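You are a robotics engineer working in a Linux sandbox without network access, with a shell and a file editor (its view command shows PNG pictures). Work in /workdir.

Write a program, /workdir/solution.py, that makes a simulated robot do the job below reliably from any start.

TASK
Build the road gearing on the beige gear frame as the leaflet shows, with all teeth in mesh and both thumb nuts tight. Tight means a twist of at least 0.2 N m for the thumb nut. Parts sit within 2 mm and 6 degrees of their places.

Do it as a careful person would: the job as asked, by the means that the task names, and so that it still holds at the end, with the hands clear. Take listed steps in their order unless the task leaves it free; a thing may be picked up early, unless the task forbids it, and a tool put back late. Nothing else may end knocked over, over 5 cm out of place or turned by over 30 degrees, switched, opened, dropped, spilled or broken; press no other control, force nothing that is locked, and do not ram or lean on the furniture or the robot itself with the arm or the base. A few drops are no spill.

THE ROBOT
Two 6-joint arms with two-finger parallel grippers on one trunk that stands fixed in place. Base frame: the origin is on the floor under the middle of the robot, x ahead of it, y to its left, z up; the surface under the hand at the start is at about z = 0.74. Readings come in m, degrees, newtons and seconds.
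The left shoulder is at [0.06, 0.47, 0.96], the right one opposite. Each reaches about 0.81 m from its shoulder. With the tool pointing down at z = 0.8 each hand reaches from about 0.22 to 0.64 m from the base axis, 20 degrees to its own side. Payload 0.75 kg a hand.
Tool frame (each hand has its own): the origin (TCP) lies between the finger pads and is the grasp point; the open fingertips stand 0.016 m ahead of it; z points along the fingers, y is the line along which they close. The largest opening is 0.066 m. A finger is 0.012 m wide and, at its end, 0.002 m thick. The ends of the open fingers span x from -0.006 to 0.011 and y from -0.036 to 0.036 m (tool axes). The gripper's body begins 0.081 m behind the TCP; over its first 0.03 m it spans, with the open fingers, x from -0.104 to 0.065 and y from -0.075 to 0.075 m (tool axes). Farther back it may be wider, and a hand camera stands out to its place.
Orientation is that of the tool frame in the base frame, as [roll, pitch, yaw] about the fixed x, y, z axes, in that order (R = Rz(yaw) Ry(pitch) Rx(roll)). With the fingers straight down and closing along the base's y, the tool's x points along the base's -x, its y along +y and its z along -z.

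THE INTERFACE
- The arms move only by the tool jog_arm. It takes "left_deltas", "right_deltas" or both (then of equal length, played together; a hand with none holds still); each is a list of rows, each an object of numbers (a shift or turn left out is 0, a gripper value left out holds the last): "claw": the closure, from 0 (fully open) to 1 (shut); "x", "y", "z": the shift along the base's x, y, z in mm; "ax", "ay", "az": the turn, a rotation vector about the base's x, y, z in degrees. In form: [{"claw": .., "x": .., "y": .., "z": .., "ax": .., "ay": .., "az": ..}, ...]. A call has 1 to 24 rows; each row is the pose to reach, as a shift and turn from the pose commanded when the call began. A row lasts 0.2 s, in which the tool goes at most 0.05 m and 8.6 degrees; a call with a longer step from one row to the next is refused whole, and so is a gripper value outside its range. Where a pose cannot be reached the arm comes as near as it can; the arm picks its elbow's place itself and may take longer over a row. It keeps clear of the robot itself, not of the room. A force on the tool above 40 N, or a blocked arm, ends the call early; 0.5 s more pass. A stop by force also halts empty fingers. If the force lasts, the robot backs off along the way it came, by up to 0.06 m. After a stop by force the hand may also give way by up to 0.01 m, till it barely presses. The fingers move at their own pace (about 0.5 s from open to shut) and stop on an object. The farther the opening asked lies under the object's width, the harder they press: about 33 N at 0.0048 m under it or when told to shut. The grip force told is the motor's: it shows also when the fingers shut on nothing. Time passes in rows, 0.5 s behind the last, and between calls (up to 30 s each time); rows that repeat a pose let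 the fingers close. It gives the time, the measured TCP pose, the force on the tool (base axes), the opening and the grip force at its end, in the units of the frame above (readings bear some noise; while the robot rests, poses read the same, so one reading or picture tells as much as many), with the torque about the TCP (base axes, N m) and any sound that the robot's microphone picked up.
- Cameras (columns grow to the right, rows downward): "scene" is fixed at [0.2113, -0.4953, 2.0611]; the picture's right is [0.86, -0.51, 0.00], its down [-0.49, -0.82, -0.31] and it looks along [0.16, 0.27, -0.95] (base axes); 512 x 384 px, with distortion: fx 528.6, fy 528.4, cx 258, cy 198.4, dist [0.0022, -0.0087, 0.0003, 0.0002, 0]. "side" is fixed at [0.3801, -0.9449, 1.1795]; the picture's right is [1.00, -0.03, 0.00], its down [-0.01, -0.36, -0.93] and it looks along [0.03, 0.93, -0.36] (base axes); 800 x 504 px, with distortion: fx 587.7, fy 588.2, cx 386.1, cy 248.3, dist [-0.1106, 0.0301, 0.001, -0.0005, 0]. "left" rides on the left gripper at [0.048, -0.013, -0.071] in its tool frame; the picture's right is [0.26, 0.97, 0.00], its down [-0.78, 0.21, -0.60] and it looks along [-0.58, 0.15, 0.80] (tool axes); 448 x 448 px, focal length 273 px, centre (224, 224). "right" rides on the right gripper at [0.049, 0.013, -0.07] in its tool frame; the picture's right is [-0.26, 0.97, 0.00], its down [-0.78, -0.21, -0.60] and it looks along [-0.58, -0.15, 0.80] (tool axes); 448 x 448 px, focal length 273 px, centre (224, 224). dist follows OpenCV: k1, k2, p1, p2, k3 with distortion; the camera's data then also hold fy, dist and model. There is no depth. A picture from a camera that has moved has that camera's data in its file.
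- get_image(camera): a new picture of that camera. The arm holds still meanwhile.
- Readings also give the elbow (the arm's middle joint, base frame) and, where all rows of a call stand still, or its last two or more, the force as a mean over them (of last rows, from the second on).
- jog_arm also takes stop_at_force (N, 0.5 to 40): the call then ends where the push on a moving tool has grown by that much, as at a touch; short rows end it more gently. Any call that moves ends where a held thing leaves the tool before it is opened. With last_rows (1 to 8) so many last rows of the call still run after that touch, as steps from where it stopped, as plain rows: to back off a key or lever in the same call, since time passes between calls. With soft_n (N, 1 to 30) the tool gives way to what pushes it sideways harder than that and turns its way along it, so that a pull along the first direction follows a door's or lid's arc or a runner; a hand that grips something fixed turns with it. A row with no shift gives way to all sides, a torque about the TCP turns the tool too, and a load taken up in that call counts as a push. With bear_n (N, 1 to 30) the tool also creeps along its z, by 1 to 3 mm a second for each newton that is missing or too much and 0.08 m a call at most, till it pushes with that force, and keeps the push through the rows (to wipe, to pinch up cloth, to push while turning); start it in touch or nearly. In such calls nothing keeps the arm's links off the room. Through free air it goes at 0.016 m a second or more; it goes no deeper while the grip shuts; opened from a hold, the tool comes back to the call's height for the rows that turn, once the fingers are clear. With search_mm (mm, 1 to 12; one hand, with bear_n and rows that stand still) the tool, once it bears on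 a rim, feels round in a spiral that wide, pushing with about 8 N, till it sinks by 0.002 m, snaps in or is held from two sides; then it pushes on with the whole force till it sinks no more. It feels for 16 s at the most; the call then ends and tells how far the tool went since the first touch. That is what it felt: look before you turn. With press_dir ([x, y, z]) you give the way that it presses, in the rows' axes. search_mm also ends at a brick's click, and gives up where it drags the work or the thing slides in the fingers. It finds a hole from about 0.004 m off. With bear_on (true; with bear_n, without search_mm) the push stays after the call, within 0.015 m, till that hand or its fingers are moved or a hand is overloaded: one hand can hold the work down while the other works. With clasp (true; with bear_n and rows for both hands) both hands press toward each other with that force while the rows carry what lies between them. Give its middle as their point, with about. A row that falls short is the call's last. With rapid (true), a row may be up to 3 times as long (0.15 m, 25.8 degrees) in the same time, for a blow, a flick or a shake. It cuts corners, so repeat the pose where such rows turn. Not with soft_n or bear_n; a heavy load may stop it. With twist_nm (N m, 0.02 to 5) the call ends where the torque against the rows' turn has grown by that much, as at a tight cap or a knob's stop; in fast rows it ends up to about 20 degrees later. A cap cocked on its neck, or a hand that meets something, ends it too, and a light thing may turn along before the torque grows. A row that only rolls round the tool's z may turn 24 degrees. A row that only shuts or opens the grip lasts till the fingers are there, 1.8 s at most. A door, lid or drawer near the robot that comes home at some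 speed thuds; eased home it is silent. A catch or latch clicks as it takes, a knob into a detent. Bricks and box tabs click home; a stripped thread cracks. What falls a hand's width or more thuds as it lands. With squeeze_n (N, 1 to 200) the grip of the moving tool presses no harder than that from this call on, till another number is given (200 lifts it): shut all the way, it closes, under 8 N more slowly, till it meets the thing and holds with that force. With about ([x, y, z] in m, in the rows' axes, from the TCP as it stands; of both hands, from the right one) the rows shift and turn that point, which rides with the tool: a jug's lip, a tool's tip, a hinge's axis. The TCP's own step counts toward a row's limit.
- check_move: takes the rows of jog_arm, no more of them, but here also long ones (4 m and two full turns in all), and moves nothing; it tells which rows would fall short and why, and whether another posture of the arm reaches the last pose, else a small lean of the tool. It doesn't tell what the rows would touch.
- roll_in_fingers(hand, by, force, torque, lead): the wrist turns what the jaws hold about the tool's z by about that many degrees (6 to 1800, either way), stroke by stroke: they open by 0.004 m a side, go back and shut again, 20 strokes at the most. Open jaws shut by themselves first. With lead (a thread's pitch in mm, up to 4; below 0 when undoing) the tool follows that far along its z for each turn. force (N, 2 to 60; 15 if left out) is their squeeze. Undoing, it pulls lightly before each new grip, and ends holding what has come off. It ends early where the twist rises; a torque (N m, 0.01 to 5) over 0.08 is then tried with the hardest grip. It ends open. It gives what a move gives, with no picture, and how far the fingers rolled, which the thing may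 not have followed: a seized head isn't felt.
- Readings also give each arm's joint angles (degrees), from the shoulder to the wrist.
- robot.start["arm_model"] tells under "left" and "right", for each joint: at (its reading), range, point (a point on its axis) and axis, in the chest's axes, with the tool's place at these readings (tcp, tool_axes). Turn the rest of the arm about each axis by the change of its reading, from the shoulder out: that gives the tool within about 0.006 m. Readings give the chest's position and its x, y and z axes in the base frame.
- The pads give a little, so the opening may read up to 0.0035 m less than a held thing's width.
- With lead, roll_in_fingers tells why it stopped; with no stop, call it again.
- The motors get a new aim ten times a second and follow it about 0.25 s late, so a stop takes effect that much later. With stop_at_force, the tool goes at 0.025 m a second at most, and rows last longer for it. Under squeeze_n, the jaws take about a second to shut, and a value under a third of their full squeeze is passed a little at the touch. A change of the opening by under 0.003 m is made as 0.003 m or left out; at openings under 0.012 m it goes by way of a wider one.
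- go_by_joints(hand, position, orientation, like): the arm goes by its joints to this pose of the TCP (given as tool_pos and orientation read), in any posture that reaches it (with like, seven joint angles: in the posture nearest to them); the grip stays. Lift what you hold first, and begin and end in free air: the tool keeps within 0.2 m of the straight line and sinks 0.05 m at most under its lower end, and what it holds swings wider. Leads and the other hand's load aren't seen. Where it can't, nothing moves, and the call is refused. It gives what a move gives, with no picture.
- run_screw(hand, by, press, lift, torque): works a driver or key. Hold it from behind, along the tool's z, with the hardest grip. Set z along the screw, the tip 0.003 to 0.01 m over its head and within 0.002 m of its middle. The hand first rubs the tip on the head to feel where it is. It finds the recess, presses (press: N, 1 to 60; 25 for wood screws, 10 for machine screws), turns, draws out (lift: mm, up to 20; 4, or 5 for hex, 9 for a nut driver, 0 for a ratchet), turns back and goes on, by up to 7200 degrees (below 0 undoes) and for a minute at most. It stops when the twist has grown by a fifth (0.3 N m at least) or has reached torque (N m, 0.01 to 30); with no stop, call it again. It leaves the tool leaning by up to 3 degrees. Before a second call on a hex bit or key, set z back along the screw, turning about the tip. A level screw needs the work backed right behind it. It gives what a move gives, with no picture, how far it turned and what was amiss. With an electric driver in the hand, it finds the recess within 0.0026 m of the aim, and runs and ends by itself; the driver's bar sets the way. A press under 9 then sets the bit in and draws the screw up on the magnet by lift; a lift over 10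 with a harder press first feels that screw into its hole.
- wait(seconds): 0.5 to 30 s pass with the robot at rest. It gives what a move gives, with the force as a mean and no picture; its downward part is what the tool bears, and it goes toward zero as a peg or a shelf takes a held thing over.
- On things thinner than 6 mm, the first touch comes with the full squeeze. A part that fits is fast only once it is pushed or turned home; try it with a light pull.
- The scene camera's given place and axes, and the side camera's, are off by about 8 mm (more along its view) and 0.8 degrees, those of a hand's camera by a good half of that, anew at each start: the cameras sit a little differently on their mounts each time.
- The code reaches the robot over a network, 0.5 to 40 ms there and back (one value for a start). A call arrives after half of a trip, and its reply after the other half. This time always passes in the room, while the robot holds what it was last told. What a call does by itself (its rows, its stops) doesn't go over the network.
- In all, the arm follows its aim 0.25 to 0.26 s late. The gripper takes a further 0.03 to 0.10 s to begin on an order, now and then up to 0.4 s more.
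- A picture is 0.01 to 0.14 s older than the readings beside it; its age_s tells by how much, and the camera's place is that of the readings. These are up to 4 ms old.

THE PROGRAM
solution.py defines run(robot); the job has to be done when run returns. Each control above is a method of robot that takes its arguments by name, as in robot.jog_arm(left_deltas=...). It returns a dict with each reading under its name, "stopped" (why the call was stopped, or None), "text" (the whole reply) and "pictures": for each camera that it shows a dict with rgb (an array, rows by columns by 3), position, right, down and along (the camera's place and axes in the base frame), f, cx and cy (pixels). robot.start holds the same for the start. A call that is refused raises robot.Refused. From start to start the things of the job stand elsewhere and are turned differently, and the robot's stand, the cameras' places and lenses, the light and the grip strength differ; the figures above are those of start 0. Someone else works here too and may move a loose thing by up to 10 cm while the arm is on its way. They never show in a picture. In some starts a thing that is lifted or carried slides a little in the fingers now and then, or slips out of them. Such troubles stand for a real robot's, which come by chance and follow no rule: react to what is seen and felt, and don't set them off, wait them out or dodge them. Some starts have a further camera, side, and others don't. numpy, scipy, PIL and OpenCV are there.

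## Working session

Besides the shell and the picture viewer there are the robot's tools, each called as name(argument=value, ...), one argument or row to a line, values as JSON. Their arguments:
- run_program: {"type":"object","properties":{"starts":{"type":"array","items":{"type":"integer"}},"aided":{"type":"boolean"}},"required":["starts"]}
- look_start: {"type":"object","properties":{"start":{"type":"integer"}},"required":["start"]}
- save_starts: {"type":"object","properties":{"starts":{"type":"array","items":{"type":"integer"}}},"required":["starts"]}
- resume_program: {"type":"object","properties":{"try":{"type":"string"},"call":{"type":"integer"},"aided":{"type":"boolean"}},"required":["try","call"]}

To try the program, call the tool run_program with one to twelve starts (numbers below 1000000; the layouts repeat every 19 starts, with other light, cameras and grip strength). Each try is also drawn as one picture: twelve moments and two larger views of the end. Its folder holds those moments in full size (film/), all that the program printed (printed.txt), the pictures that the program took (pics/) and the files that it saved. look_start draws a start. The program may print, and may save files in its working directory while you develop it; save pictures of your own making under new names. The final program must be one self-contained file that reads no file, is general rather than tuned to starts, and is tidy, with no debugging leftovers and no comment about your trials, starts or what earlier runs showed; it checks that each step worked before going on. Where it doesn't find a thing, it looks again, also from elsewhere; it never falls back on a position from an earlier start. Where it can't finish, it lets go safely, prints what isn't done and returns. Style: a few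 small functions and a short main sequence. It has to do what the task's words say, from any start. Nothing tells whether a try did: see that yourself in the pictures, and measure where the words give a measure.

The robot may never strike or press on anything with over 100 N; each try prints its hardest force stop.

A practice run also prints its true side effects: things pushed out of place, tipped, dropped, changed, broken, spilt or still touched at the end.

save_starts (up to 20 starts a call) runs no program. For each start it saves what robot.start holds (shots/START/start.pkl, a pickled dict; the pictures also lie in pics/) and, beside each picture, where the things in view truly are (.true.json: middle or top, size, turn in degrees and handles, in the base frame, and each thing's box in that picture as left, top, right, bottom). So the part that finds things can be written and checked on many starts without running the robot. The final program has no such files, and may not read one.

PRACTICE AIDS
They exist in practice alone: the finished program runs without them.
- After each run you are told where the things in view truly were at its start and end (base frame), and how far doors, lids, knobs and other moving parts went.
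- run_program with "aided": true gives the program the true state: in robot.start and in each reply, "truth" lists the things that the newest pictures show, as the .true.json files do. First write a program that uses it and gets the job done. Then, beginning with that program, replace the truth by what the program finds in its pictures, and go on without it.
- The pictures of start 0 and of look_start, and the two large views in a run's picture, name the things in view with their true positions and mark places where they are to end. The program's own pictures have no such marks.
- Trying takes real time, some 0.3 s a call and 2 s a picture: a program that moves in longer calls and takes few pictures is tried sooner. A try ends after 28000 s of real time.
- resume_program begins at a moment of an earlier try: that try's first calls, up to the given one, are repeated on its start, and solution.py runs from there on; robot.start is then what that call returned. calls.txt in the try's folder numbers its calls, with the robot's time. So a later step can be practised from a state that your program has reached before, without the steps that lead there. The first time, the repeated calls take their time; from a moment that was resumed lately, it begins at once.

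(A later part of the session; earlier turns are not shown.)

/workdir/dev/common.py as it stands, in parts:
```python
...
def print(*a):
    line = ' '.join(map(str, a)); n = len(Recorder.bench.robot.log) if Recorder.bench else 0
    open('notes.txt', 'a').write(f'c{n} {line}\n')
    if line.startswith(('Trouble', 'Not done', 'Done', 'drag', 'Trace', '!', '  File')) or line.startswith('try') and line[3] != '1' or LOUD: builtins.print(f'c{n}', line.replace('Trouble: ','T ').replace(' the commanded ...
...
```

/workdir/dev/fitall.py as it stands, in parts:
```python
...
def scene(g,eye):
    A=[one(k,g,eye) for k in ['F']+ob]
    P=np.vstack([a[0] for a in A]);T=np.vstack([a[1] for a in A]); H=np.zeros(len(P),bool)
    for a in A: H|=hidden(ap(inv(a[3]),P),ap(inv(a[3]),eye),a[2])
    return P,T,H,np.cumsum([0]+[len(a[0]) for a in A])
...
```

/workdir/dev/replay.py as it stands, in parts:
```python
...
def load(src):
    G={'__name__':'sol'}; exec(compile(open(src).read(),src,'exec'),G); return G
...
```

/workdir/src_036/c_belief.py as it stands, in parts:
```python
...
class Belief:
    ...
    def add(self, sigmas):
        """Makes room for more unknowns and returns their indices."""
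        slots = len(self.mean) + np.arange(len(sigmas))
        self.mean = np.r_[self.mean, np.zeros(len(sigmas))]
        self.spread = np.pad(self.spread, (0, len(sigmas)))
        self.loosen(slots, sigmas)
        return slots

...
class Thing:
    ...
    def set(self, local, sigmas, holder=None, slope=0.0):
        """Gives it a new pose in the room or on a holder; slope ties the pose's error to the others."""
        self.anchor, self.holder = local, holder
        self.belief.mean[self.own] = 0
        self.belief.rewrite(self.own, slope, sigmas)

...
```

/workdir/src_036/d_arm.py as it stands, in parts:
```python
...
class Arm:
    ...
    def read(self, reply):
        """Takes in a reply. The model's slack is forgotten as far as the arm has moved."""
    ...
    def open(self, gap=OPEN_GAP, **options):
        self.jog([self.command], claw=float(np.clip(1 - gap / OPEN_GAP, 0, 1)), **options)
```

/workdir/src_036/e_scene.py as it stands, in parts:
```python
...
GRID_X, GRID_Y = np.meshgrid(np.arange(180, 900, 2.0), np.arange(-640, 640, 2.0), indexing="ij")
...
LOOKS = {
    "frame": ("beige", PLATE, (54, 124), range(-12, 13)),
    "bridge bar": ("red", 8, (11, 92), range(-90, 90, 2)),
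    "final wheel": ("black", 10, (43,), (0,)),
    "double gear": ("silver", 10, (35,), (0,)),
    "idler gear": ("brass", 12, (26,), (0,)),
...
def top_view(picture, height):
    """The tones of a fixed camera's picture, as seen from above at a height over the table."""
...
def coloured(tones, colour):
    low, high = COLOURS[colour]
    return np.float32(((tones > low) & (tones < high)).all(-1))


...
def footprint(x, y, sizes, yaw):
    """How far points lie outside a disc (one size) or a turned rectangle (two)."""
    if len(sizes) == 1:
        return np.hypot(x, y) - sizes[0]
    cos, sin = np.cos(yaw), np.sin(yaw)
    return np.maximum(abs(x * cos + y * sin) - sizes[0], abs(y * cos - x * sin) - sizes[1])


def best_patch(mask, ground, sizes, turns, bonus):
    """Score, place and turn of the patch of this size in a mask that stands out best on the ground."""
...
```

run_program(
  starts=[100,101,102,103,104,105,106,107,108,109],
)

```text
start 100: the program ran to its end; ended at 1697 s after 889 calls; force stops 0; side effects: none; picture: runs/037_start100/film.png
truly, at the start (base frame, m): crank pinion middle [0.418, -0.114, 0.759], turned 102.0 degrees; idler gear middle [0.359, 0.071, 0.759], turned -149.0 degrees; double gear middle [0.397, 0.189, 0.759], turned 143.0 degrees; shaft spacer middle [0.466, -0.308, 0.747], turned 0.0 degrees; final wheel middle [0.34, -0.351, 0.752], turned -21.0 degrees; bridge bar middle [0.305, -0.16, 0.762], turned -82.0 degrees; thumb nut middle [0.437, -0.002, 0.747], turned 6.0 degrees; thumb nut middle [0.459, -0.35, 0.747], turned 85.0 degrees; bar rest middle [0.305, -0.16, 0.749], turned -82.0 degrees
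truly, at the end (base frame, m): crank pinion middle [0.556, -0.057, 0.787], turned 88.0 degrees; idler gear middle [0.556, -0.1, 0.787], turned -171.0 degrees; double gear middle [0.556, -0.16, 0.787], turned 88.0 degrees; shaft spacer middle [0.556, -0.218, 0.775], turned 36.0 degrees; final wheel middle [0.556, -0.218, 0.794], turned 13.0 degrees; bridge bar middle [0.556, -0.137, 0.811], turned -90.0 degrees; thumb nut middle [0.556, -0.057, 0.821], turned -20.0 degrees; thumb nut middle [0.556, -0.219, 0.821], turned 67.0 degrees
Trouble: the idler gear is no longer where it was
Done: the gearing is built and both thumb nuts are tight.

start 101: the program ran to its end; ended at 1676 s after 877 calls; force stops 0; side effects: none; picture: runs/037_start101/film.png
truly, at the start (base frame, m): crank pinion middle [0.348, 0.162, 0.759], turned -43.0 degrees; idler gear middle [0.408, 0.345, 0.759], turned -5.0 degrees; double gear middle [0.456, 0.194, 0.759], turned 118.0 degrees; shaft spacer middle [0.341, -0.237, 0.747], turned 44.0 degrees; final wheel middle [0.455, -0.037, 0.752], turned 154.0 degrees; bridge bar middle [0.332, 0.019, 0.762], turned -70.0 degrees; thumb nut middle [0.394, -0.208, 0.747], turned -14.0 degrees; thumb nut middle [0.534, -0.187, 0.747], turned -68.0 degrees; bar rest middle [0.332, 0.019, 0.749], turned -70.0 degrees
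truly, at the end (base frame, m): crank pinion middle [0.556, 0.092, 0.787], turned 0.0 degrees; idler gear middle [0.556, 0.05, 0.787], turned 19.0 degrees; double gear middle [0.556, -0.011, 0.787], turned 171.0 degrees; shaft spacer middle [0.556, -0.068, 0.775], turned 136.0 degrees; final wheel middle [0.556, -0.068, 0.794], turned 164.0 degrees; bridge bar middle [0.556, 0.013, 0.811], turned -90.0 degrees; thumb nut middle [0.556, -0.069, 0.821], turned 11.0 degrees; thumb nut middle [0.556, 0.093, 0.821], turned -18.0 degrees; valve spindle middle [0.577, 0.578, 0.765], turned -90.0 degrees; spindle rest middle [0.576, 0.575, 0.753], turned -90.0 degrees
Done: the gearing is built and both thumb nuts are tight.

start 102: the program ran to its end; ended at 1632 s after 839 calls; force stops 0; side effects: none; picture: runs/037_start102/film.png
truly, at the start (base frame, m): crank pinion middle [0.456, 0.009, 0.759], turned -155.0 degrees; idler gear middle [0.518, 0.242, 0.759], turned 62.0 degrees; double gear middle [0.316, 0.262, 0.759], turned 178.0 degrees; shaft spacer middle [0.576, -0.233, 0.747], turned 107.0 degrees; final wheel middle [0.343, -0.21, 0.752], turned -44.0 degrees; bridge bar middle [0.34, 0.042, 0.762], turned -113.0 degrees; thumb nut middle [0.482, -0.174, 0.747], turned 4.0 degrees; thumb nut middle [0.378, -0.089, 0.747], turned 5.0 degrees; bar rest middle [0.34, 0.042, 0.749], turned -113.0 degrees
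truly, at the end (base frame, m): crank pinion middle [0.556, 0.093, 0.787], turned -145.0 degrees; idler gear middle [0.556, 0.05, 0.787], turned 138.0 degrees; double gear middle [0.556, -0.011, 0.787], turned -103.0 degrees; shaft spacer middle [0.556, -0.068, 0.775], turned 153.0 degrees; final wheel middle [0.556, -0.068, 0.794], turned 5.0 degrees; bridge bar middle [0.556, 0.011, 0.811], turned -90.0 degrees; thumb nut middle [0.556, -0.069, 0.821], turned -5.0 degrees; thumb nut middle [0.556, 0.093, 0.821], turned -26.0 degrees; valve spindle middle [0.577, 0.578, 0.765], turned -90.0 degrees; spindle rest middle [0.576, 0.575, 0.753], turned -90.0 degrees
Done: the gearing is built and both thumb nuts are tight.

start 103: the program ran to its end; ended at 1707 s after 851 calls; force stops 0; side effects: none; picture: runs/037_start103/film.png
truly, at the start (base frame, m): crank pinion middle [0.375, 0.147, 0.759], turned -137.0 degrees; idler gear middle [0.362, 0.257, 0.759], turned -72.0 degrees; double gear middle [0.375, -0.066, 0.759], turned -13.0 degrees; shaft spacer middle [0.498, -0.234, 0.747], turned 142.0 degrees; final wheel middle [0.306, -0.254, 0.752], turned -30.0 degrees; bridge bar middle [0.291, -0.085, 0.762], turned -90.0 degrees; thumb nut middle [0.405, -0.149, 0.747], turned 152.0 degrees; thumb nut middle [0.352, 0.035, 0.747], turned 178.0 degrees; bar rest middle [0.291, -0.085, 0.749], turned -90.0 degrees; leaflet middle [0.708, 0.034, 0.873], turned -105.0 degrees
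truly, at the end (base frame, m): crank pinion middle [0.506, 0.042, 0.787], turned -138.0 degrees; idler gear middle [0.506, 0.0, 0.787], turned 168.0 degrees; double gear middle [0.506, -0.06, 0.787], turned -38.0 degrees; shaft spacer middle [0.506, -0.119, 0.775], turned 180.0 degrees; final wheel middle [0.506, -0.118, 0.794], turned -59.0 degrees; bridge bar middle [0.506, -0.037, 0.811], turned -90.0 degrees; thumb nut middle [0.506, -0.119, 0.821], turned 129.0 degrees; thumb nut middle [0.506, 0.043, 0.821], turned 156.0 degrees; valve spindle middle [0.527, 0.528, 0.765], turned -90.0 degrees; spindle rest middle [0.526, 0.525, 0.753], turned -90.0 degrees
Trouble: the crank pinion is not where the scene camera showed it
Done: the gearing is built and both thumb nuts are tight.

start 104: the program ran to its end; ended at 1716 s after 897 calls; force stops 0; side effects: none; picture: runs/037_start104/film.png
truly, at the start (base frame, m): crank pinion middle [0.497, -0.21, 0.759], turned -126.0 degrees; idler gear middle [0.506, 0.279, 0.759], turned -90.0 degrees; double gear middle [0.308, 0.362, 0.759], turned 103.0 degrees; shaft spacer middle [0.402, -0.04, 0.747], turned -62.0 degrees; final wheel middle [0.318, -0.209, 0.752], turned -83.0 degrees; bridge bar middle [0.297, 0.022, 0.762], turned -108.0 degrees; thumb nut middle [0.285, 0.224, 0.747], turned 145.0 degrees; thumb nut middle [0.607, -0.265, 0.747], turned 8.0 degrees; bar rest middle [0.297, 0.022, 0.749], turned -108.0 degrees
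truly, at the end (base frame, m): crank pinion middle [0.506, 0.093, 0.787], turned -89.0 degrees; idler gear middle [0.506, 0.05, 0.787], turned -118.0 degrees; double gear middle [0.506, -0.011, 0.787], turned 170.0 degrees; shaft spacer middle [0.506, -0.068, 0.775], turned -29.0 degrees; final wheel middle [0.506, -0.068, 0.794], turned -113.0 degrees; bridge bar middle [0.506, 0.012, 0.811], turned -90.0 degrees; thumb nut middle [0.506, 0.093, 0.821], turned 173.0 degrees; thumb nut middle [0.506, -0.068, 0.821], turned 11.0 degrees; valve spindle middle [0.527, 0.578, 0.765], turned -90.0 degrees; spindle rest middle [0.526, 0.575, 0.753], turned -90.0 degrees
Trouble: the left arm was stopped: stopped in row 6 (left hand): the held thing left the tool; the commanded pose is now the measured one
Done: the gearing is built and both thumb nuts are tight.

start 105: the program ran to its end; ended at 151 s after 97 calls; force stops 0; side effects: none; picture: runs/037_start105/film.png
truly, at the start (base frame, m): crank pinion middle [0.652, 0.24, 0.759], turned -77.0 degrees; idler gear middle [0.508, 0.324, 0.759], turned 176.0 degrees; double gear middle [0.402, 0.21, 0.759], turned 90.0 degrees; shaft spacer middle [0.467, 0.015, 0.747], turned -80.0 degrees; final wheel middle [0.4, -0.234, 0.752], turned -176.0 degrees; bridge bar middle [0.301, -0.077, 0.762], turned -94.0 degrees; thumb nut middle [0.384, 0.035, 0.747], turned 27.0 degrees; thumb nut middle [0.416, -0.062, 0.747], turned 65.0 degrees; bar rest middle [0.301, -0.077, 0.749], turned -94.0 degrees
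truly, at the end (base frame, m): crank pinion middle [0.556, 0.092, 0.787], turned -97.0 degrees; idler gear middle [0.508, 0.324, 0.759], turned 176.0 degrees; double gear middle [0.402, 0.21, 0.759], turned 90.0 degrees; shaft spacer middle [0.467, 0.015, 0.747], turned -80.0 degrees; final wheel middle [0.4, -0.234, 0.752], turned -176.0 degrees; bridge bar middle [0.301, -0.077, 0.762], turned -94.0 degrees; thumb nut middle [0.384, 0.035, 0.747], turned 27.0 degrees; thumb nut middle [0.416, -0.062, 0.747], turned 65.0 degrees; valve spindle middle [0.577, 0.578, 0.765], turned -90.0 degrees; spindle rest middle [0.576, 0.575, 0.753], turned -90.0 degrees
Trouble: the idler gear is nowhere to be seen
Trouble: the idler gear is nowhere to be seen
Trouble: the idler gear is nowhere to be seen
Trouble: the idler gear is nowhere to be seen
Trouble: the idler gear is nowhere to be seen
Trouble: the idler gear is nowhere to be seen
Trouble: the idler gear is nowhere to be seen
Not done: the idler gear is not fitted.
Not done: the double gear is not fitted.
Not done: the shaft spacer is not fitted.
Not done: the final wheel is not fitted.
Not done: the bridge bar is not fitted.
Not done: the thumb nut is not fitted.
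Not done: the thumb nut is not fitted.
Not done: the left thumb nut is not tight.
Not done: the right thumb nut is not tight.

start 106: the program ran to its end; ended at 1992 s after 980 calls; force stops 0; side effects: none; picture: runs/037_start106/film.png
truly, at the start (base frame, m): crank pinion middle [0.342, 0.096, 0.759], turned -2.0 degrees; idler gear middle [0.414, -0.114, 0.759], turned 93.0 degrees; double gear middle [0.393, 0.25, 0.759], turned 10.0 degrees; shaft spacer middle [0.4, -0.188, 0.747], turned -139.0 degrees; final wheel middle [0.296, -0.259, 0.752], turned -41.0 degrees; bridge bar middle [0.284, -0.051, 0.762], turned -81.0 degrees; thumb nut middle [0.422, 0.048, 0.747], turned -58.0 degrees; thumb nut middle [0.503, -0.24, 0.747], turned 169.0 degrees; bar rest middle [0.284, -0.051, 0.749], turned -81.0 degrees; leaflet middle [0.73, -0.064, 0.873], turned -100.0 degrees; valve spindle middle [0.527, 0.528, 0.765], turned -90.0 degrees
truly, at the end (base frame, m): crank pinion middle [0.506, 0.042, 0.787], turned 12.0 degrees; idler gear middle [0.506, 0.0, 0.787], turned 119.0 degrees; double gear middle [0.506, -0.061, 0.787], turned -92.0 degrees; shaft spacer middle [0.506, -0.119, 0.775], turned -109.0 degrees; final wheel middle [0.506, -0.118, 0.794], turned -41.0 degrees; bridge bar middle [0.506, -0.037, 0.811], turned -91.0 degrees; thumb nut middle [0.506, 0.043, 0.821], turned -113.0 degrees; thumb nut middle [0.506, -0.119, 0.821], turned 131.0 degrees; valve spindle middle [0.527, 0.528, 0.765], turned -90.0 degrees; spindle rest middle [0.526, 0.525, 0.753], turned -90.0 degrees
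Trouble: the crank pinion is not where the scene camera showed it
Trouble: the right arm was stopped: stopped in row 2 (right hand): the held thing left the tool; the commanded pose is now the measured one
Trouble: the right arm was stopped: stopped in row 6 (right hand): the held thing left the tool; the commanded pose is now the measured one
Done: the gearing is built and both thumb nuts are tight.

start 107: the program ran to its end; ended at 1752 s after 906 calls; force stops 0; side effects: none; picture: runs/037_start107/film.png
truly, at the start (base frame, m): crank pinion middle [0.408, 0.189, 0.759], turned -51.0 degrees; idler gear middle [0.543, 0.282, 0.759], turned -119.0 degrees; double gear middle [0.439, 0.28, 0.759], turned 3.0 degrees; shaft spacer middle [0.563, -0.19, 0.747], turned 153.0 degrees; final wheel middle [0.381, -0.212, 0.752], turned -119.0 degrees; bridge bar middle [0.359, 0.026, 0.762], turned -118.0 degrees; thumb nut middle [0.307, 0.27, 0.747], turned -174.0 degrees; thumb nut middle [0.66, 0.088, 0.747], turned 146.0 degrees; bar rest middle [0.359, 0.026, 0.749], turned -118.0 degrees; valve spindle middle [0.577, 0.578, 0.765], turned -90.0 degrees
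truly, at the end (base frame, m): crank pinion middle [0.556, 0.093, 0.787], turned -18.0 degrees; idler gear middle [0.556, 0.05, 0.787], turned -58.0 degrees; double gear middle [0.556, -0.011, 0.787], turned 59.0 degrees; shaft spacer middle [0.556, -0.069, 0.775], turned -153.0 degrees; final wheel middle [0.556, -0.068, 0.794], turned -62.0 degrees; bridge bar middle [0.556, 0.012, 0.811], turned -90.0 degrees; thumb nut middle [0.556, -0.069, 0.821], turned -95.0 degrees; thumb nut middle [0.556, 0.093, 0.821], turned 89.0 degrees; valve spindle middle [0.577, 0.578, 0.765], turned -90.0 degrees; spindle rest middle [0.576, 0.575, 0.753], turned -90.0 degrees
Trouble: the thumb nut is no longer where it was
Done: the gearing is built and both thumb nuts are tight.

start 108: the program ran to its end; ended at 1723 s after 886 calls; force stops 0; side effects: none; picture: runs/037_start108/film.png
truly, at the start (base frame, m): crank pinion middle [0.445, 0.021, 0.759], turned -174.0 degrees; idler gear middle [0.466, 0.293, 0.759], turned 154.0 degrees; double gear middle [0.34, 0.233, 0.759], turned -139.0 degrees; shaft spacer middle [0.449, 0.136, 0.747], turned 100.0 degrees; final wheel middle [0.457, -0.203, 0.752], turned 120.0 degrees; bridge bar middle [0.337, -0.046, 0.762], turned -102.0 degrees; thumb nut middle [0.609, 0.182, 0.747], turned 14.0 degrees; thumb nut middle [0.518, 0.2, 0.747], turned -155.0 degrees; bar rest middle [0.337, -0.046, 0.749], turned -102.0 degrees
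truly, at the end (base frame, m): crank pinion middle [0.556, 0.093, 0.787], turned -163.0 degrees; idler gear middle [0.556, 0.05, 0.787], turned -120.0 degrees; double gear middle [0.556, -0.011, 0.787], turned -60.0 degrees; shaft spacer middle [0.556, -0.068, 0.775], turned 106.0 degrees; final wheel middle [0.556, -0.068, 0.794], turned 159.0 degrees; bridge bar middle [0.556, 0.012, 0.811], turned -90.0 degrees; thumb nut middle [0.556, -0.068, 0.821], turned -79.0 degrees; thumb nut middle [0.556, 0.093, 0.821], turned -175.0 degrees; valve spindle middle [0.577, 0.578, 0.765], turned -90.0 degrees; spindle rest middle [0.576, 0.575, 0.753], turned -90.0 degrees
Done: the gearing is built and both thumb nuts are tight.

start 109: the program ran to its end; ended at 1661 s after 849 calls; force stops 0; side effects: none; picture: runs/037_start109/film.png
truly, at the start (base frame, m): crank pinion middle [0.569, 0.16, 0.761], turned 15.0 degrees; idler gear middle [0.478, 0.012, 0.759], turned 171.0 degrees; double gear middle [0.426, 0.29, 0.759], turned 133.0 degrees; shaft spacer middle [0.382, -0.271, 0.747], turned -112.0 degrees; final wheel middle [0.433, -0.113, 0.752], turned 10.0 degrees; bridge bar middle [0.32, -0.113, 0.762], turned -107.0 degrees; thumb nut middle [0.318, 0.145, 0.747], turned -15.0 degrees; thumb nut middle [0.456, -0.197, 0.747], turned 165.0 degrees; bar rest middle [0.32, -0.113, 0.749], turned -107.0 degrees
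truly, at the end (base frame, m): crank pinion middle [0.556, 0.093, 0.787], turned -7.0 degrees; idler gear middle [0.556, 0.05, 0.787], turned -175.0 degrees; double gear middle [0.556, -0.011, 0.787], turned 29.0 degrees; shaft spacer middle [0.556, -0.068, 0.775], turned -21.0 degrees; final wheel middle [0.556, -0.068, 0.794], turned 32.0 degrees; bridge bar middle [0.556, 0.012, 0.811], turned -90.0 degrees; thumb nut middle [0.556, 0.093, 0.821], turned -112.0 degrees; thumb nut middle [0.556, -0.068, 0.821], turned 167.0 degrees; valve spindle middle [0.577, 0.578, 0.765], turned -90.0 degrees; spindle rest middle [0.576, 0.575, 0.753], turned -90.0 degrees
Done: the gearing is built and both thumb nuts are tight.
```

```bash
cd /workdir && cp solution.py solution_037.py && ls runs/037_start105/pics | grep scene | grep png | head -5; tail -3 runs/037_start105/calls.txt | cut -c1-200; python - <<'E'
import glob,cv2
f=sorted(glob.glob('/workdir/runs/037_start105/pics/*scene.png'))
a=cv2.imread(f[0]); b=cv2.imread(f[-1])
cv2.imwrite('/workdir/v/a.png',cv2.resize(b,None,fx=2,fy=2,interpolation=cv2.INTER_CUBIC)); print(len(f),f[-1])
E
```

```text
000_scene.png
006_scene.png
007_scene.png
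075_scene.png
076_scene.png
95 147.3 s get_image
96 150.4 s jog_arm
97 151.1 s jog_arm
24 /workdir/runs/037_start105/pics/107_scene.png
```

View /workdir/v/a.png

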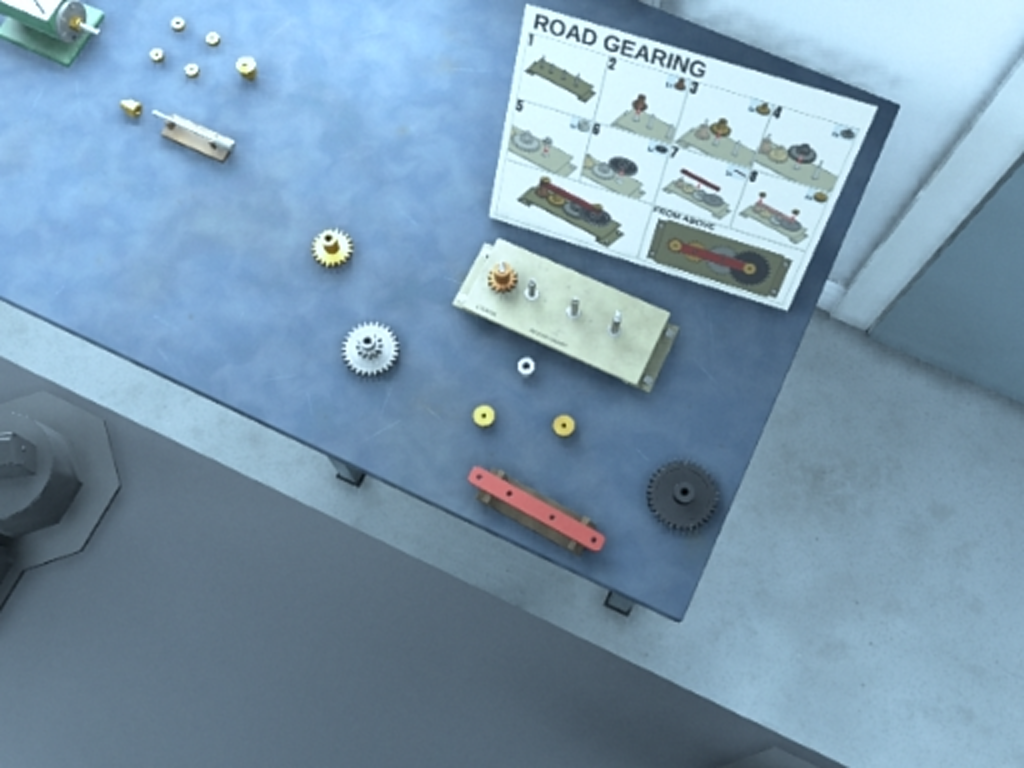

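```bash
cd /workdir && ls shots | wc -l; ls shots | sort -n | tr '\n' ' '; ls shots/0 shots/0/pics; cat runs/037_start105/pics/107_scene.json | head -c 600; echo; sed -n 1,40p dev/replay.py; cat dev/sc3.py | head -50
```

```text
19
0 1 2 3 4 5 6 7 8 9 10 11 12 13 14 15 16 17 18 shots/0:
pics
start.pkl

shots/0/pics:
000_left.json
000_left.png
000_left.true.json
000_right.json
000_right.png
000_right.true.json
000_scene.json
000_scene.png
000_scene.true.json
000_side.json
000_side.png
000_side.true.json
{"position": [0.0634, -0.1646, 2.0607], "right": [0.4385, -0.8987, 0.0], "down": [-0.8531, -0.4162, -0.3147], "along": [0.2828, 0.138, -0.9492], "f": 528.6, "cx": 258.0, "cy": 198.4, "fy": 528.4, "dist": [0.0022, -0.0087, 0.0003, 0.0002, 0], "model": "radial", "age_s": 0.045}
"""replay.py RUN [source]: runs the source on the recorded replies; keeps every fit for drawing."""
import sys,pickle,glob,os,time,io,contextlib
import numpy as np, cv2
np.set_printoptions(precision=2,suppress=True,linewidth=200)
class End(BaseException): pass
class Fake:
    replaying=True
    class Refused(Exception): pass
    def __init__(s,run):
        s.start,s.log=pickle.load(open(f'{run}/log.pkl','rb')); s.i=0
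    def __getattr__(s,name):
        def call(**kw):
            if s.i>=len(s.log): raise End('end of log')
            n,k,r=s.log[s.i]
            if n!=name or (name=='jog_arm' and set(k)!=set(kw)) or (name=='get_image' and k!=kw): raise End(f'diverged at {s.i}: {n} {list(k)} vs {name} {list(kw)}')
            s.i+=1
            if isinstance(r,tuple): raise s.Refused(r[1])
            return dict(r,pictures={c:dict(p,rgb=cv2.imdecode(p['rgb'],1)) for c,p in r['pictures'].items()})
        return call
def find(run):
    return run if os.path.isdir(run) else sorted(glob.glob(f'/workdir/runs/{run}*'))[-1]
def load(src):
    G={'__name__':'sol'}; exec(compile(open(src).read(),src,'exec'),G); return G
def replay(run,src=None,hook=None,quiet=False):
    run=find(run); G=load(src or f'{run}/solution.py'); robot=Fake(run); views=[]
    V=G['View']; init=V.__init__
    def init2(s,arm,*a,**k):
        init(s,arm,*a,**k); s.fits=[]; s.call=robot.i; views.append(s); s.rgb=cv2.imdecode(robot.log[robot.i-1][2]['pictures'][arm.side]['rgb'],1); s.gap=arm.gap; s.tool=arm.tool(); s.lens=arm.lens.local
        for v in views[:-1]: v.edginess=v.widened=v.usable=v.image=None
    V.__init__=init2
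    tr=G['track']; rf=G['refine']; last=[]
    def rf2(*a,**k):
        r=rf(*a,**k); last.append(r); return r
    G['refine']=rf2
    def tr2(view,thing,things,*a,**k):
        inv=np.linalg.inv; lens=view.arm.lens; before=inv(lens.pose)@thing.pose; del last[:]
        others=[(o.shape,inv(o.pose)@thing.pose) for o in things]
        ok=tr(view,thing,things,*a,**k)
        f=max(last,key=lambda r:r[0]) if last else (0,before)
        e=G['open_edges'](view,thing,f[1],others); at=view.project(f[1],e)[0]; at=at[view.usable[view.cells(at)]]
import pickle,json,time
exec(open('src/a_geometry.py').read()+open('src/b_shapes.py').read()+open('src/e_scene.py').read())
for s in range(12):
    _,L=pickle.load(open(f'runs/006_start{s}/log.pkl','rb'))
    c=L[-1]['r']['pictures']['scene']; t=time.time()
    tr=json.load(open(f'shots/{s}/pics/000_scene.true.json'))['things']
    bonus=np.zeros_like(GRID_X); out=[]
    for name in list(LOOKS)+['thumb nut']:
        col,h,sizes,turns=LOOKS[name]; m=top_view(c,h)
        sc,p,yaw=best_patch(m,col,sizes,turns,bonus)
        bonus[footprint(GRID_X-p[0],GRID_Y-p[1],sizes,yaw)<4]=-9
        if name=='frame': out.append(f'F{p.round()} {yaw/DEG:.0f} {sc:.2f}'); F=p; bonus[GRID_Y>p[1]+500]=-9; continue
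        e=min([p-np.array(x['centre'][:2])*1000 for x in tr if x['name']==name],key=norm)
        out.append(f'{name.split()[1][:3]} {sc:.2f} {e[0]:.0f},{e[1]:.0f}')
    sc,p,yaw=best_patch(m,col,sizes,turns,bonus)
    print(s,' | '.join(out),f'next {sc:.2f}',round(time.time()-t,1))
    lf=leaflet_foot(top_view(c,0)['table'],F); print('   leaflet',lf[0],round(lf[1]/DEG),[(x['centre'],x['yaw'],x['size']) for x in tr if x['name']=='leaflet'])
```

save_starts(
  starts=[105,200,201,202,203,204,205,206,207,208,209,210,211,212,213,214,215,216,217,218],
)

```text
shots/105: start.pkl, pics/000_scene.true.json, pics/000_right.true.json, pics/000_left.true.json, pics/000_side.true.json
shots/200: start.pkl, pics/000_scene.true.json, pics/000_right.true.json, pics/000_left.true.json, pics/000_side.true.json
shots/201: start.pkl, pics/000_scene.true.json, pics/000_right.true.json, pics/000_left.true.json, pics/000_side.true.json
shots/202: start.pkl, pics/000_scene.true.json, pics/000_right.true.json, pics/000_left.true.json, pics/000_side.true.json
shots/203: start.pkl, pics/000_scene.true.json, pics/000_right.true.json, pics/000_left.true.json, pics/000_side.true.json
shots/204: start.pkl, pics/000_scene.true.json, pics/000_right.true.json, pics/000_left.true.json, pics/000_side.true.json
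shots/205: start.pkl, pics/000_scene.true.json, pics/000_right.true.json, pics/000_left.true.json, pics/000_side.true.json
shots/206: start.pkl, pics/000_scene.true.json, pics/000_right.true.json, pics/000_left.true.json, pics/000_side.true.json
shots/207: start.pkl, pics/000_scene.true.json, pics/000_right.true.json, pics/000_left.true.json, pics/000_side.true.json
shots/208: start.pkl, pics/000_scene.true.json, pics/000_right.true.json, pics/000_left.true.json, pics/000_side.true.json
shots/209: start.pkl, pics/000_scene.true.json, pics/000_right.true.json, pics/000_left.true.json, pics/000_side.true.json
shots/210: start.pkl, pics/000_scene.true.json, pics/000_right.true.json, pics/000_left.true.json, pics/000_side.true.json
shots/211: start.pkl, pics/000_scene.true.json, pics/000_right.true.json, pics/000_left.true.json, pics/000_side.true.json
shots/212: start.pkl, pics/000_scene.true.json, pics/000_right.true.json, pics/000_left.true.json, pics/000_side.true.json
shots/213: start.pkl, pics/000_scene.true.json, pics/000_right.true.json, pics/000_left.true.json, pics/000_side.true.json
shots/214: start.pkl, pics/000_scene.true.json, pics/000_right.true.json, pics/000_left.true.json, pics/000_side.true.json
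shots/215: start.pkl, pics/000_scene.true.json, pics/000_right.true.json, pics/000_left.true.json, pics/000_side.true.json
shots/216: start.pkl, pics/000_scene.true.json, pics/000_right.true.json, pics/000_left.true.json, pics/000_side.true.json
shots/217: start.pkl, pics/000_scene.true.json, pics/000_right.true.json, pics/000_left.true.json, pics/000_side.true.json
shots/218: start.pkl, pics/000_scene.true.json, pics/000_right.true.json, pics/000_left.true.json, pics/000_side.true.json
```

save_starts(
  starts=[219,220,221,222,223,224,225,226,227,228,229,230,231,232,233,234,235,236,237,238],
)

```text
shots/219: start.pkl, pics/000_scene.true.json, pics/000_right.true.json, pics/000_left.true.json, pics/000_side.true.json
shots/220: start.pkl, pics/000_scene.true.json, pics/000_right.true.json, pics/000_left.true.json, pics/000_side.true.json
shots/221: start.pkl, pics/000_scene.true.json, pics/000_right.true.json, pics/000_left.true.json, pics/000_side.true.json
shots/222: start.pkl, pics/000_scene.true.json, pics/000_right.true.json, pics/000_left.true.json, pics/000_side.true.json
shots/223: start.pkl, pics/000_scene.true.json, pics/000_right.true.json, pics/000_left.true.json, pics/000_side.true.json
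shots/224: start.pkl, pics/000_scene.true.json, pics/000_right.true.json, pics/000_left.true.json, pics/000_side.true.json
shots/225: start.pkl, pics/000_scene.true.json, pics/000_right.true.json, pics/000_left.true.json, pics/000_side.true.json
shots/226: start.pkl, pics/000_scene.true.json, pics/000_right.true.json, pics/000_left.true.json, pics/000_side.true.json
shots/227: start.pkl, pics/000_scene.true.json, pics/000_right.true.json, pics/000_left.true.json, pics/000_side.true.json
shots/228: start.pkl, pics/000_scene.true.json, pics/000_right.true.json, pics/000_left.true.json, pics/000_side.true.json
shots/229: start.pkl, pics/000_scene.true.json, pics/000_right.true.json, pics/000_left.true.json, pics/000_side.true.json
shots/230: start.pkl, pics/000_scene.true.json, pics/000_right.true.json, pics/000_left.true.json, pics/000_side.true.json
shots/231: start.pkl, pics/000_scene.true.json, pics/000_right.true.json, pics/000_left.true.json, pics/000_side.true.json
shots/232: start.pkl, pics/000_scene.true.json, pics/000_right.true.json, pics/000_left.true.json, pics/000_side.true.json
shots/233: start.pkl, pics/000_scene.true.json, pics/000_right.true.json, pics/000_left.true.json, pics/000_side.true.json
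shots/234: start.pkl, pics/000_scene.true.json, pics/000_right.true.json, pics/000_left.true.json, pics/000_side.true.json
shots/235: start.pkl, pics/000_scene.true.json, pics/000_right.true.json, pics/000_left.true.json, pics/000_side.true.json
shots/236: start.pkl, pics/000_scene.true.json, pics/000_right.true.json, pics/000_left.true.json, pics/000_side.true.json
shots/237: start.pkl, pics/000_scene.true.json, pics/000_right.true.json, pics/000_left.true.json, pics/000_side.true.json
shots/238: start.pkl, pics/000_scene.true.json, pics/000_right.true.json, pics/000_left.true.json, pics/000_side.true.json
```

save_starts(
  starts=[239,240,241,242,243,244,245,246,247,248,249,250,251,252,253,254,255,256,257,258],
)

```text
shots/239: start.pkl, pics/000_scene.true.json, pics/000_right.true.json, pics/000_left.true.json, pics/000_side.true.json
shots/240: start.pkl, pics/000_scene.true.json, pics/000_right.true.json, pics/000_left.true.json, pics/000_side.true.json
shots/241: start.pkl, pics/000_scene.true.json, pics/000_right.true.json, pics/000_left.true.json, pics/000_side.true.json
shots/242: start.pkl, pics/000_scene.true.json, pics/000_right.true.json, pics/000_left.true.json, pics/000_side.true.json
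shots/243: start.pkl, pics/000_scene.true.json, pics/000_right.true.json, pics/000_left.true.json, pics/000_side.true.json
shots/244: start.pkl, pics/000_scene.true.json, pics/000_right.true.json, pics/000_left.true.json, pics/000_side.true.json
shots/245: start.pkl, pics/000_scene.true.json, pics/000_right.true.json, pics/000_left.true.json, pics/000_side.true.json
shots/246: start.pkl, pics/000_scene.true.json, pics/000_right.true.json, pics/000_left.true.json, pics/000_side.true.json
shots/247: start.pkl, pics/000_scene.true.json, pics/000_right.true.json, pics/000_left.true.json, pics/000_side.true.json
shots/248: start.pkl, pics/000_scene.true.json, pics/000_right.true.json, pics/000_left.true.json, pics/000_side.true.json
shots/249: start.pkl, pics/000_scene.true.json, pics/000_right.true.json, pics/000_left.true.json, pics/000_side.true.json
shots/250: start.pkl, pics/000_scene.true.json, pics/000_right.true.json, pics/000_left.true.json, pics/000_side.true.json
shots/251: start.pkl, pics/000_scene.true.json, pics/000_right.true.json, pics/000_left.true.json, pics/000_side.true.json
shots/252: start.pkl, pics/000_scene.true.json, pics/000_right.true.json, pics/000_left.true.json, pics/000_side.true.json
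shots/253: start.pkl, pics/000_scene.true.json, pics/000_right.true.json, pics/000_left.true.json, pics/000_side.true.json
shots/254: start.pkl, pics/000_scene.true.json, pics/000_right.true.json, pics/000_left.true.json, pics/000_side.true.json
shots/255: start.pkl, pics/000_scene.true.json, pics/000_right.true.json, pics/000_left.true.json, pics/000_side.true.json
shots/256: start.pkl, pics/000_scene.true.json, pics/000_right.true.json, pics/000_left.true.json, pics/000_side.true.json
shots/257: start.pkl, pics/000_scene.true.json, pics/000_right.true.json, pics/000_left.true.json, pics/000_side.true.json
shots/258: start.pkl, pics/000_scene.true.json, pics/000_right.true.json, pics/000_left.true.json, pics/000_side.true.json
```

save_starts(
  starts=[259,260,261,262,263,264,265,266,267,268,269,270,271,272,273,274,275,276,277,278],
)

```text
shots/259: start.pkl, pics/000_scene.true.json, pics/000_right.true.json, pics/000_left.true.json, pics/000_side.true.json
shots/260: start.pkl, pics/000_scene.true.json, pics/000_right.true.json, pics/000_left.true.json, pics/000_side.true.json
shots/261: start.pkl, pics/000_scene.true.json, pics/000_right.true.json, pics/000_left.true.json, pics/000_side.true.json
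shots/262: start.pkl, pics/000_scene.true.json, pics/000_right.true.json, pics/000_left.true.json, pics/000_side.true.json
shots/263: start.pkl, pics/000_scene.true.json, pics/000_right.true.json, pics/000_left.true.json, pics/000_side.true.json
shots/264: start.pkl, pics/000_scene.true.json, pics/000_right.true.json, pics/000_left.true.json, pics/000_side.true.json
shots/265: start.pkl, pics/000_scene.true.json, pics/000_right.true.json, pics/000_left.true.json, pics/000_side.true.json
shots/266: start.pkl, pics/000_scene.true.json, pics/000_right.true.json, pics/000_left.true.json, pics/000_side.true.json
shots/267: start.pkl, pics/000_scene.true.json, pics/000_right.true.json, pics/000_left.true.json, pics/000_side.true.json
shots/268: start.pkl, pics/000_scene.true.json, pics/000_right.true.json, pics/000_left.true.json, pics/000_side.true.json
shots/269: start.pkl, pics/000_scene.true.json, pics/000_right.true.json, pics/000_left.true.json, pics/000_side.true.json
shots/270: start.pkl, pics/000_scene.true.json, pics/000_right.true.json, pics/000_left.true.json, pics/000_side.true.json
shots/271: start.pkl, pics/000_scene.true.json, pics/000_right.true.json, pics/000_left.true.json, pics/000_side.true.json
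shots/272: start.pkl, pics/000_scene.true.json, pics/000_right.true.json, pics/000_left.true.json, pics/000_side.true.json
shots/273: start.pkl, pics/000_scene.true.json, pics/000_right.true.json, pics/000_left.true.json, pics/000_side.true.json
shots/274: start.pkl, pics/000_scene.true.json, pics/000_right.true.json, pics/000_left.true.json, pics/000_side.true.json
shots/275: start.pkl, pics/000_scene.true.json, pics/000_right.true.json, pics/000_left.true.json, pics/000_side.true.json
shots/276: start.pkl, pics/000_scene.true.json, pics/000_right.true.json, pics/000_left.true.json, pics/000_side.true.json
shots/277: start.pkl, pics/000_scene.true.json, pics/000_right.true.json, pics/000_left.true.json, pics/000_side.true.json
shots/278: start.pkl, pics/000_scene.true.json, pics/000_right.true.json, pics/000_left.true.json, pics/000_side.true.json
```

save_starts(
  starts=[279,280,281,282,283,284,285,286,287,288,289,290,291,292,293,294,295,296,297,298],
)

```text
shots/279: start.pkl, pics/000_scene.true.json, pics/000_right.true.json, pics/000_left.true.json, pics/000_side.true.json
shots/280: start.pkl, pics/000_scene.true.json, pics/000_right.true.json, pics/000_left.true.json, pics/000_side.true.json
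shots/281: start.pkl, pics/000_scene.true.json, pics/000_right.true.json, pics/000_left.true.json, pics/000_side.true.json
shots/282: start.pkl, pics/000_scene.true.json, pics/000_right.true.json, pics/000_left.true.json, pics/000_side.true.json
shots/283: start.pkl, pics/000_scene.true.json, pics/000_right.true.json, pics/000_left.true.json, pics/000_side.true.json
shots/284: start.pkl, pics/000_scene.true.json, pics/000_right.true.json, pics/000_left.true.json, pics/000_side.true.json
shots/285: start.pkl, pics/000_scene.true.json, pics/000_right.true.json, pics/000_left.true.json, pics/000_side.true.json
shots/286: start.pkl, pics/000_scene.true.json, pics/000_right.true.json, pics/000_left.true.json, pics/000_side.true.json
shots/287: start.pkl, pics/000_scene.true.json, pics/000_right.true.json, pics/000_left.true.json, pics/000_side.true.json
shots/288: start.pkl, pics/000_scene.true.json, pics/000_right.true.json, pics/000_left.true.json, pics/000_side.true.json
shots/289: start.pkl, pics/000_scene.true.json, pics/000_right.true.json, pics/000_left.true.json, pics/000_side.true.json
shots/290: start.pkl, pics/000_scene.true.json, pics/000_right.true.json, pics/000_left.true.json, pics/000_side.true.json
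shots/291: start.pkl, pics/000_scene.true.json, pics/000_right.true.json, pics/000_left.true.json, pics/000_side.true.json
shots/292: start.pkl, pics/000_scene.true.json, pics/000_right.true.json, pics/000_left.true.json, pics/000_side.true.json
shots/293: start.pkl, pics/000_scene.true.json, pics/000_right.true.json, pics/000_left.true.json, pics/000_side.true.json
shots/294: start.pkl, pics/000_scene.true.json, pics/000_right.true.json, pics/000_left.true.json, pics/000_side.true.json
shots/295: start.pkl, pics/000_scene.true.json, pics/000_right.true.json, pics/000_left.true.json, pics/000_side.true.json
shots/296: start.pkl, pics/000_scene.true.json, pics/000_right.true.json, pics/000_left.true.json, pics/000_side.true.json
shots/297: start.pkl, pics/000_scene.true.json, pics/000_right.true.json, pics/000_left.true.json, pics/000_side.true.json
shots/298: start.pkl, pics/000_scene.true.json, pics/000_right.true.json, pics/000_left.true.json, pics/000_side.true.json
```

```bash
cd /workdir && python - <<'E'
import json,pickle
t=json.load(open('shots/105/pics/000_scene.true.json')); print(t.keys()); print(t['things'][0]); print([x['name'] for x in t['things']])
s=pickle.load(open('shots/105/start.pkl','rb')); print(list(s['pictures']['scene']))
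E
ls -d runs/*/ | wc -l
```

```text
dict_keys(['time_s', 'things'])
{'name': 'crank pinion', 'centre': [0.652, 0.24, 0.759], 'size': [0.04, 0.039, 0.038], 'yaw': -77.0, 'tilt': 0, 'foot_top_z': [0.74, 0.778], 'box': [211, 84, 225, 101]}
['crank pinion', 'idler gear', 'double gear', 'shaft spacer', 'final wheel', 'bridge bar', 'thumb nut', 'thumb nut', 'bar rest']
['position', 'right', 'down', 'along', 'f', 'cx', 'cy', 'fy', 'dist', 'model', 'age_s', 'rgb']
109
```

```bash
cd /workdir && cat > dev/sc4.py <<'E'
"""sc4.py: the survey on every saved start picture and on the first parked picture of runs"""
import pickle,json,glob,os,sys,re
import numpy as np, cv2
from multiprocessing import Pool
def dataset():
    layouts={}; data=[]
    for d in sorted(glob.glob('/workdir/shots/*'),key=lambda d:int(d.split('/')[-1])):
        s=int(d.split('/')[-1]); tr=json.load(open(d+'/pics/000_scene.true.json'))['things']
        for f in glob.glob(d+'/pics/*.true.json'):
            for t in json.load(open(f))['things']: layouts.setdefault(s%19,{})[(t['name'],*np.round(t['centre'][:2],2))]=t
        data.append((f's{s}',s,pickle.load(open(d+'/start.pkl','rb'))['pictures']['scene'],tr))
    seen=set()
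    for r in sorted(glob.glob('/workdir/runs/0*_start*'),reverse=True):
        s=int(r.split('start')[1]); f=sorted(glob.glob(r+'/pics/*scene.png'))
        if s in seen or len(f)<2 or int(os.path.basename(f[1])[:3])>12 or int(r.split('/')[-1][:3])<28 or r.split('/')[-1][:3] in('031','036'): continue
        seen.add(s); p={k:np.array(v) if isinstance(v,list) else v for k,v in json.load(open(f[1][:-3]+'json')).items()}; p['rgb']=cv2.imread(f[1])[...,::-1]
        data.append((f'r{s}',s,p,list(layouts[s%19].values())))
    return data
if __name__=='__main__':
    D=dataset(); pickle.dump(D,open('/workdir/dev/scenes.pkl','wb')); print(len(D),[d[0] for d in D if d[0][0]=='r'])
E
python dev/sc4.py; cat > dev/sc5.py <<'E'
import pickle,sys
from multiprocessing import Pool
exec(open('/workdir/src/a_geometry.py').read()+open('/workdir/src/b_shapes.py').read()+open('/workdir/src/e_scene.py').read())
cv2.setNumThreads(1)
def one(d):
    tag,s,c,tr=d; bonus=np.zeros_like(GRID_X); out=[]; F=None
    for name in list(LOOKS)+['thumb nut']:
        col,h,sizes,turns=LOOKS[name]; m=top_view(c,h+18*(name=='bridge bar'))
        sc,p,yaw=best_patch(coloured(m,col),coloured(m,'table'),sizes,turns,bonus if F is None else bonus-9*(footprint(GRID_X-F[0],GRID_Y-F[1],LOOKS['frame'][2],0)<0))
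        if name=='frame': F=p; bonus=-np.maximum(np.hypot(GRID_X-p[0],GRID_Y-p[1])-450,0)/150; out.append((name,sc,0,p)); continue
        if sc>0.42: bonus[footprint(GRID_X-p[0],GRID_Y-p[1],sizes,yaw)<4]=-9
        e=[norm(p-np.array(x['centre'][:2])*1000) for x in tr if x['name']==name]
        out.append((name,sc,min(e) if e else -1,p))
    return tag,out
if __name__=='__main__':
    D=pickle.load(open('/workdir/dev/scenes.pkl','rb')); R=Pool(2).map(one,D); pickle.dump(R,open('/workdir/dev/sc5.pkl','wb'))
    for k,name in enumerate(list(LOOKS)+['thumb nut']):
        good=[o[k][1] for t,o in R if o[k][2]<45]
        print(name,'pct',np.percentile(good,[2,10,50]).round(2),'low',[f'{t}:{o[k][1]:.2f}' for t,o in R if 0<=o[k][2]<45 and o[k][1]<0.5],'wrong',[f'{t}:{o[k][1]:.2f}' for t,o in R if o[k][2]>=45])
E
time python dev/sc5.py | tr -d "'"
```

```text
159 ['r109', 'r108', 'r107', 'r106', 'r105', 'r104', 'r103', 'r102', 'r101', 'r100', 'r4', 'r3', 'r8', 'r7', 'r6', 'r5', 'r11', 'r10', 'r0', 'r9', 'r37', 'r35', 'r31', 'r28', 'r26', 'r22', 'r2', 'r17', 'r13', 'r1', 'r12', 'r33', 'r29', 'r25', 'r24', 'r20', 'r18', 'r16', 'r15', 'r14']
frame pct [0.01 0.26 0.64] low [s2:0.48, s3:0.15, s9:0.15, s12:0.47, s15:0.46, s16:0.06, s18:0.13, s201:0.46, s202:0.47, s213:0.29, s215:0.02, s217:0.37, s218:0.31, s219:0.50, s221:0.27, s223:0.41, s224:0.42, s227:0.02, s229:0.03, s230:0.29, s231:0.36, s232:0.48, s245:0.01, s248:0.48, s250:0.31, s251:0.36, s255:0.02, s257:0.02, s258:0.00, s261:0.43, s267:0.33, s269:0.43, s273:0.01, s274:0.42, s275:0.49, s278:0.44, s281:0.48, s288:0.20, s291:0.50, s293:0.33, s294:0.01, s295:0.02, s298:0.04] wrong []
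bridge bar pct [0.35 0.5  0.62] low [s6:0.24, s8:0.41, s10:0.35, s11:0.46, s204:0.21, s211:0.50, s219:0.46, s221:0.37, s223:0.49, s236:0.50, s257:0.35, s294:0.43, s295:0.47, s297:0.46] wrong [s0:0.00, s1:0.24, s4:0.16, s14:0.22, s200:0.19, s201:0.20, s202:0.02, s203:0.15, s208:0.19, s210:0.22, s212:0.11, s213:0.24, s230:0.26, s231:0.00, s240:0.41, s243:0.18, s244:0.07, s245:0.31, s256:0.00, s258:0.38, s259:0.06, s260:0.15, s261:0.00, s264:0.31, s269:0.03, s270:0.15, s275:0.11, s276:0.00, s277:0.15, s280:0.18, s282:0.37, s283:0.15, s291:0.09, s292:0.22, s298:0.00]
final wheel pct [0.25 0.49 0.87] low [s8:0.42, s12:0.32, s16:0.21, s208:0.25, s219:0.42, s220:0.48, s221:0.40, s223:0.24, s248:0.32, s264:0.44, s278:0.26, s297:0.25] wrong [s3:0.35, s5:0.38, s6:0.31, s9:0.20, s13:0.33, s17:0.46, s18:0.07, s105:0.18, s206:0.46, s207:0.38, s209:0.30, s213:0.06, s215:0.14, s217:0.21, s224:0.09, s225:0.49, s226:0.56, s227:0.03, s238:0.49, s241:0.36, s242:0.48, s243:0.32, s245:0.05, s246:0.47, s249:0.48, s250:0.20, s255:0.02, s256:0.46, s257:0.01, s258:0.03, s261:0.38, s265:0.36, s273:0.07, s274:0.20, s275:0.38, s279:0.36, s281:0.24, s283:0.43, s288:0.13, s291:0.31, s293:0.07, s294:0.01, s295:0.02, s296:0.31, s298:0.09]
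double gear pct [0.32 0.57 0.91] low [s16:0.48, s208:0.39, s211:0.44, s212:0.41, s222:0.30, s230:0.25, s233:0.44, s257:0.18, s264:0.49, s292:0.34, s293:0.42] wrong [s5:0.61, s7:0.52, s9:0.21, s209:0.37, s213:0.36, s215:0.32, s224:0.27, s227:0.36, s228:0.42, s237:0.54, s243:0.32, s245:0.17, s247:0.60, s249:0.59, s254:0.31, s255:0.35, s258:0.20, s266:0.61, s270:0.60, s273:0.18, s285:0.40, s294:0.37, s295:0.32, s298:0.26]
idler gear pct [0.44 0.52 0.85] low [s14:0.46, s204:0.47, s231:0.48, s260:0.36, s268:0.46, s273:0.50, s279:0.35, s283:0.48, s284:0.44, r109:0.48, r33:0.44] wrong [s7:0.32, s18:0.42, s105:0.39, s215:0.28, s218:0.38, s223:0.39, s224:0.38, s227:0.29, s229:0.35, s238:0.34, s246:0.38, s250:0.39, s255:0.33, s257:0.34, s258:0.33, s261:0.36, s264:0.36, s267:0.39, s281:0.40, s288:0.39, s291:0.34, r105:0.41]
crank pinion pct [0.27 0.56 0.78] low [s3:0.31, s15:0.28, s201:0.14, s223:0.44, s224:0.41, s235:0.11, s237:0.40, s242:0.40, s261:0.45, s268:0.28, s283:0.29, s285:0.12, s294:0.33] wrong [s2:0.00, s9:0.01, s213:0.03, s215:0.02, s218:0.03, s227:0.00, s228:0.06, s255:0.00, s257:0.02, s282:0.01, s295:0.01, s298:0.00]
shaft spacer pct [0.48 0.7  0.86] low [s18:0.38, s275:0.47, s277:0.46, r105:0.48] wrong [s1:0.41, s4:0.41, s9:0.54, s105:0.48, s203:0.65, s207:0.56, s212:0.56, s213:0.66, s215:0.81, s217:0.71, s224:0.53, s227:0.54, s242:0.45, s245:0.25, s248:0.62, s255:0.60, s257:0.35, s258:0.39, s267:0.72, s270:0.44, s273:0.31, s274:0.44, s293:0.36, s294:0.62, s295:0.48, s298:0.71]
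thumb nut pct [0.64 0.83 0.92] low [s203:0.49, s298:0.45] wrong [s245:0.69, s294:0.38]
thumb nut pct [0.46 0.75 0.87] low [s16:0.41, s208:0.47, s225:0.32, s267:0.50, s276:0.35] wrong [s9:0.41, s17:0.31, s18:0.36, s105:0.33, s203:0.30, s213:0.37, s219:0.33, s231:0.32, s232:0.35, s239:0.30, s240:0.32, s241:0.25, s242:0.55, s245:0.25, s251:0.26, s255:0.46, s258:0.29, s260:0.38, s266:0.27, s273:0.22, s283:0.30, s294:0.38, s298:0.00]
real	3m14.254s
user	6m21.813s
sys	0m1.296s
```

```bash
cd /workdir && cat > dev/sc6.py <<'E'
import pickle,sys
exec(open('/workdir/src/a_geometry.py').read()+open('/workdir/src/b_shapes.py').read()+open('/workdir/src/e_scene.py').read())
D={d[0]:d for d in pickle.load(open('/workdir/dev/scenes.pkl','rb'))}
tiles=[]
for tag in sys.argv[1:]:
    _,s,c,tr=D[tag]; m=top_view(c,12)
    im=np.zeros(m.shape,np.uint8)+np.uint8(90*(1-coloured(m,'table')))[...,None]
    for col,bgr in (('beige',(120,200,160)),('brass',(0,220,255)),('copper',(0,110,255)),('silver',(255,255,255)),('black',(200,80,80)),('red',(0,0,255))): im[coloured(m,col)>0]=bgr
    rgb=np.uint8(np.clip(128+110*np.stack([m[...,0]-m[...,1]/2-m[...,2]/3,m[...,0]+m[...,2]*2/3,m[...,0]+m[...,1]/2-m[...,2]/3],-1),0,255))
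    t=np.hstack([x[20:290,90:560][::-1,::-1] for x in (rgb,im)]).copy(); cv2.putText(t,tag,(5,15),0,0.5,(255,255,255)); tiles.append(t)
cv2.imwrite('/workdir/v/a.png',np.vstack(tiles))
E
python dev/sc6.py r105 r109 r33 s260 s279 2>/dev/null
```

```text
(no output)
```

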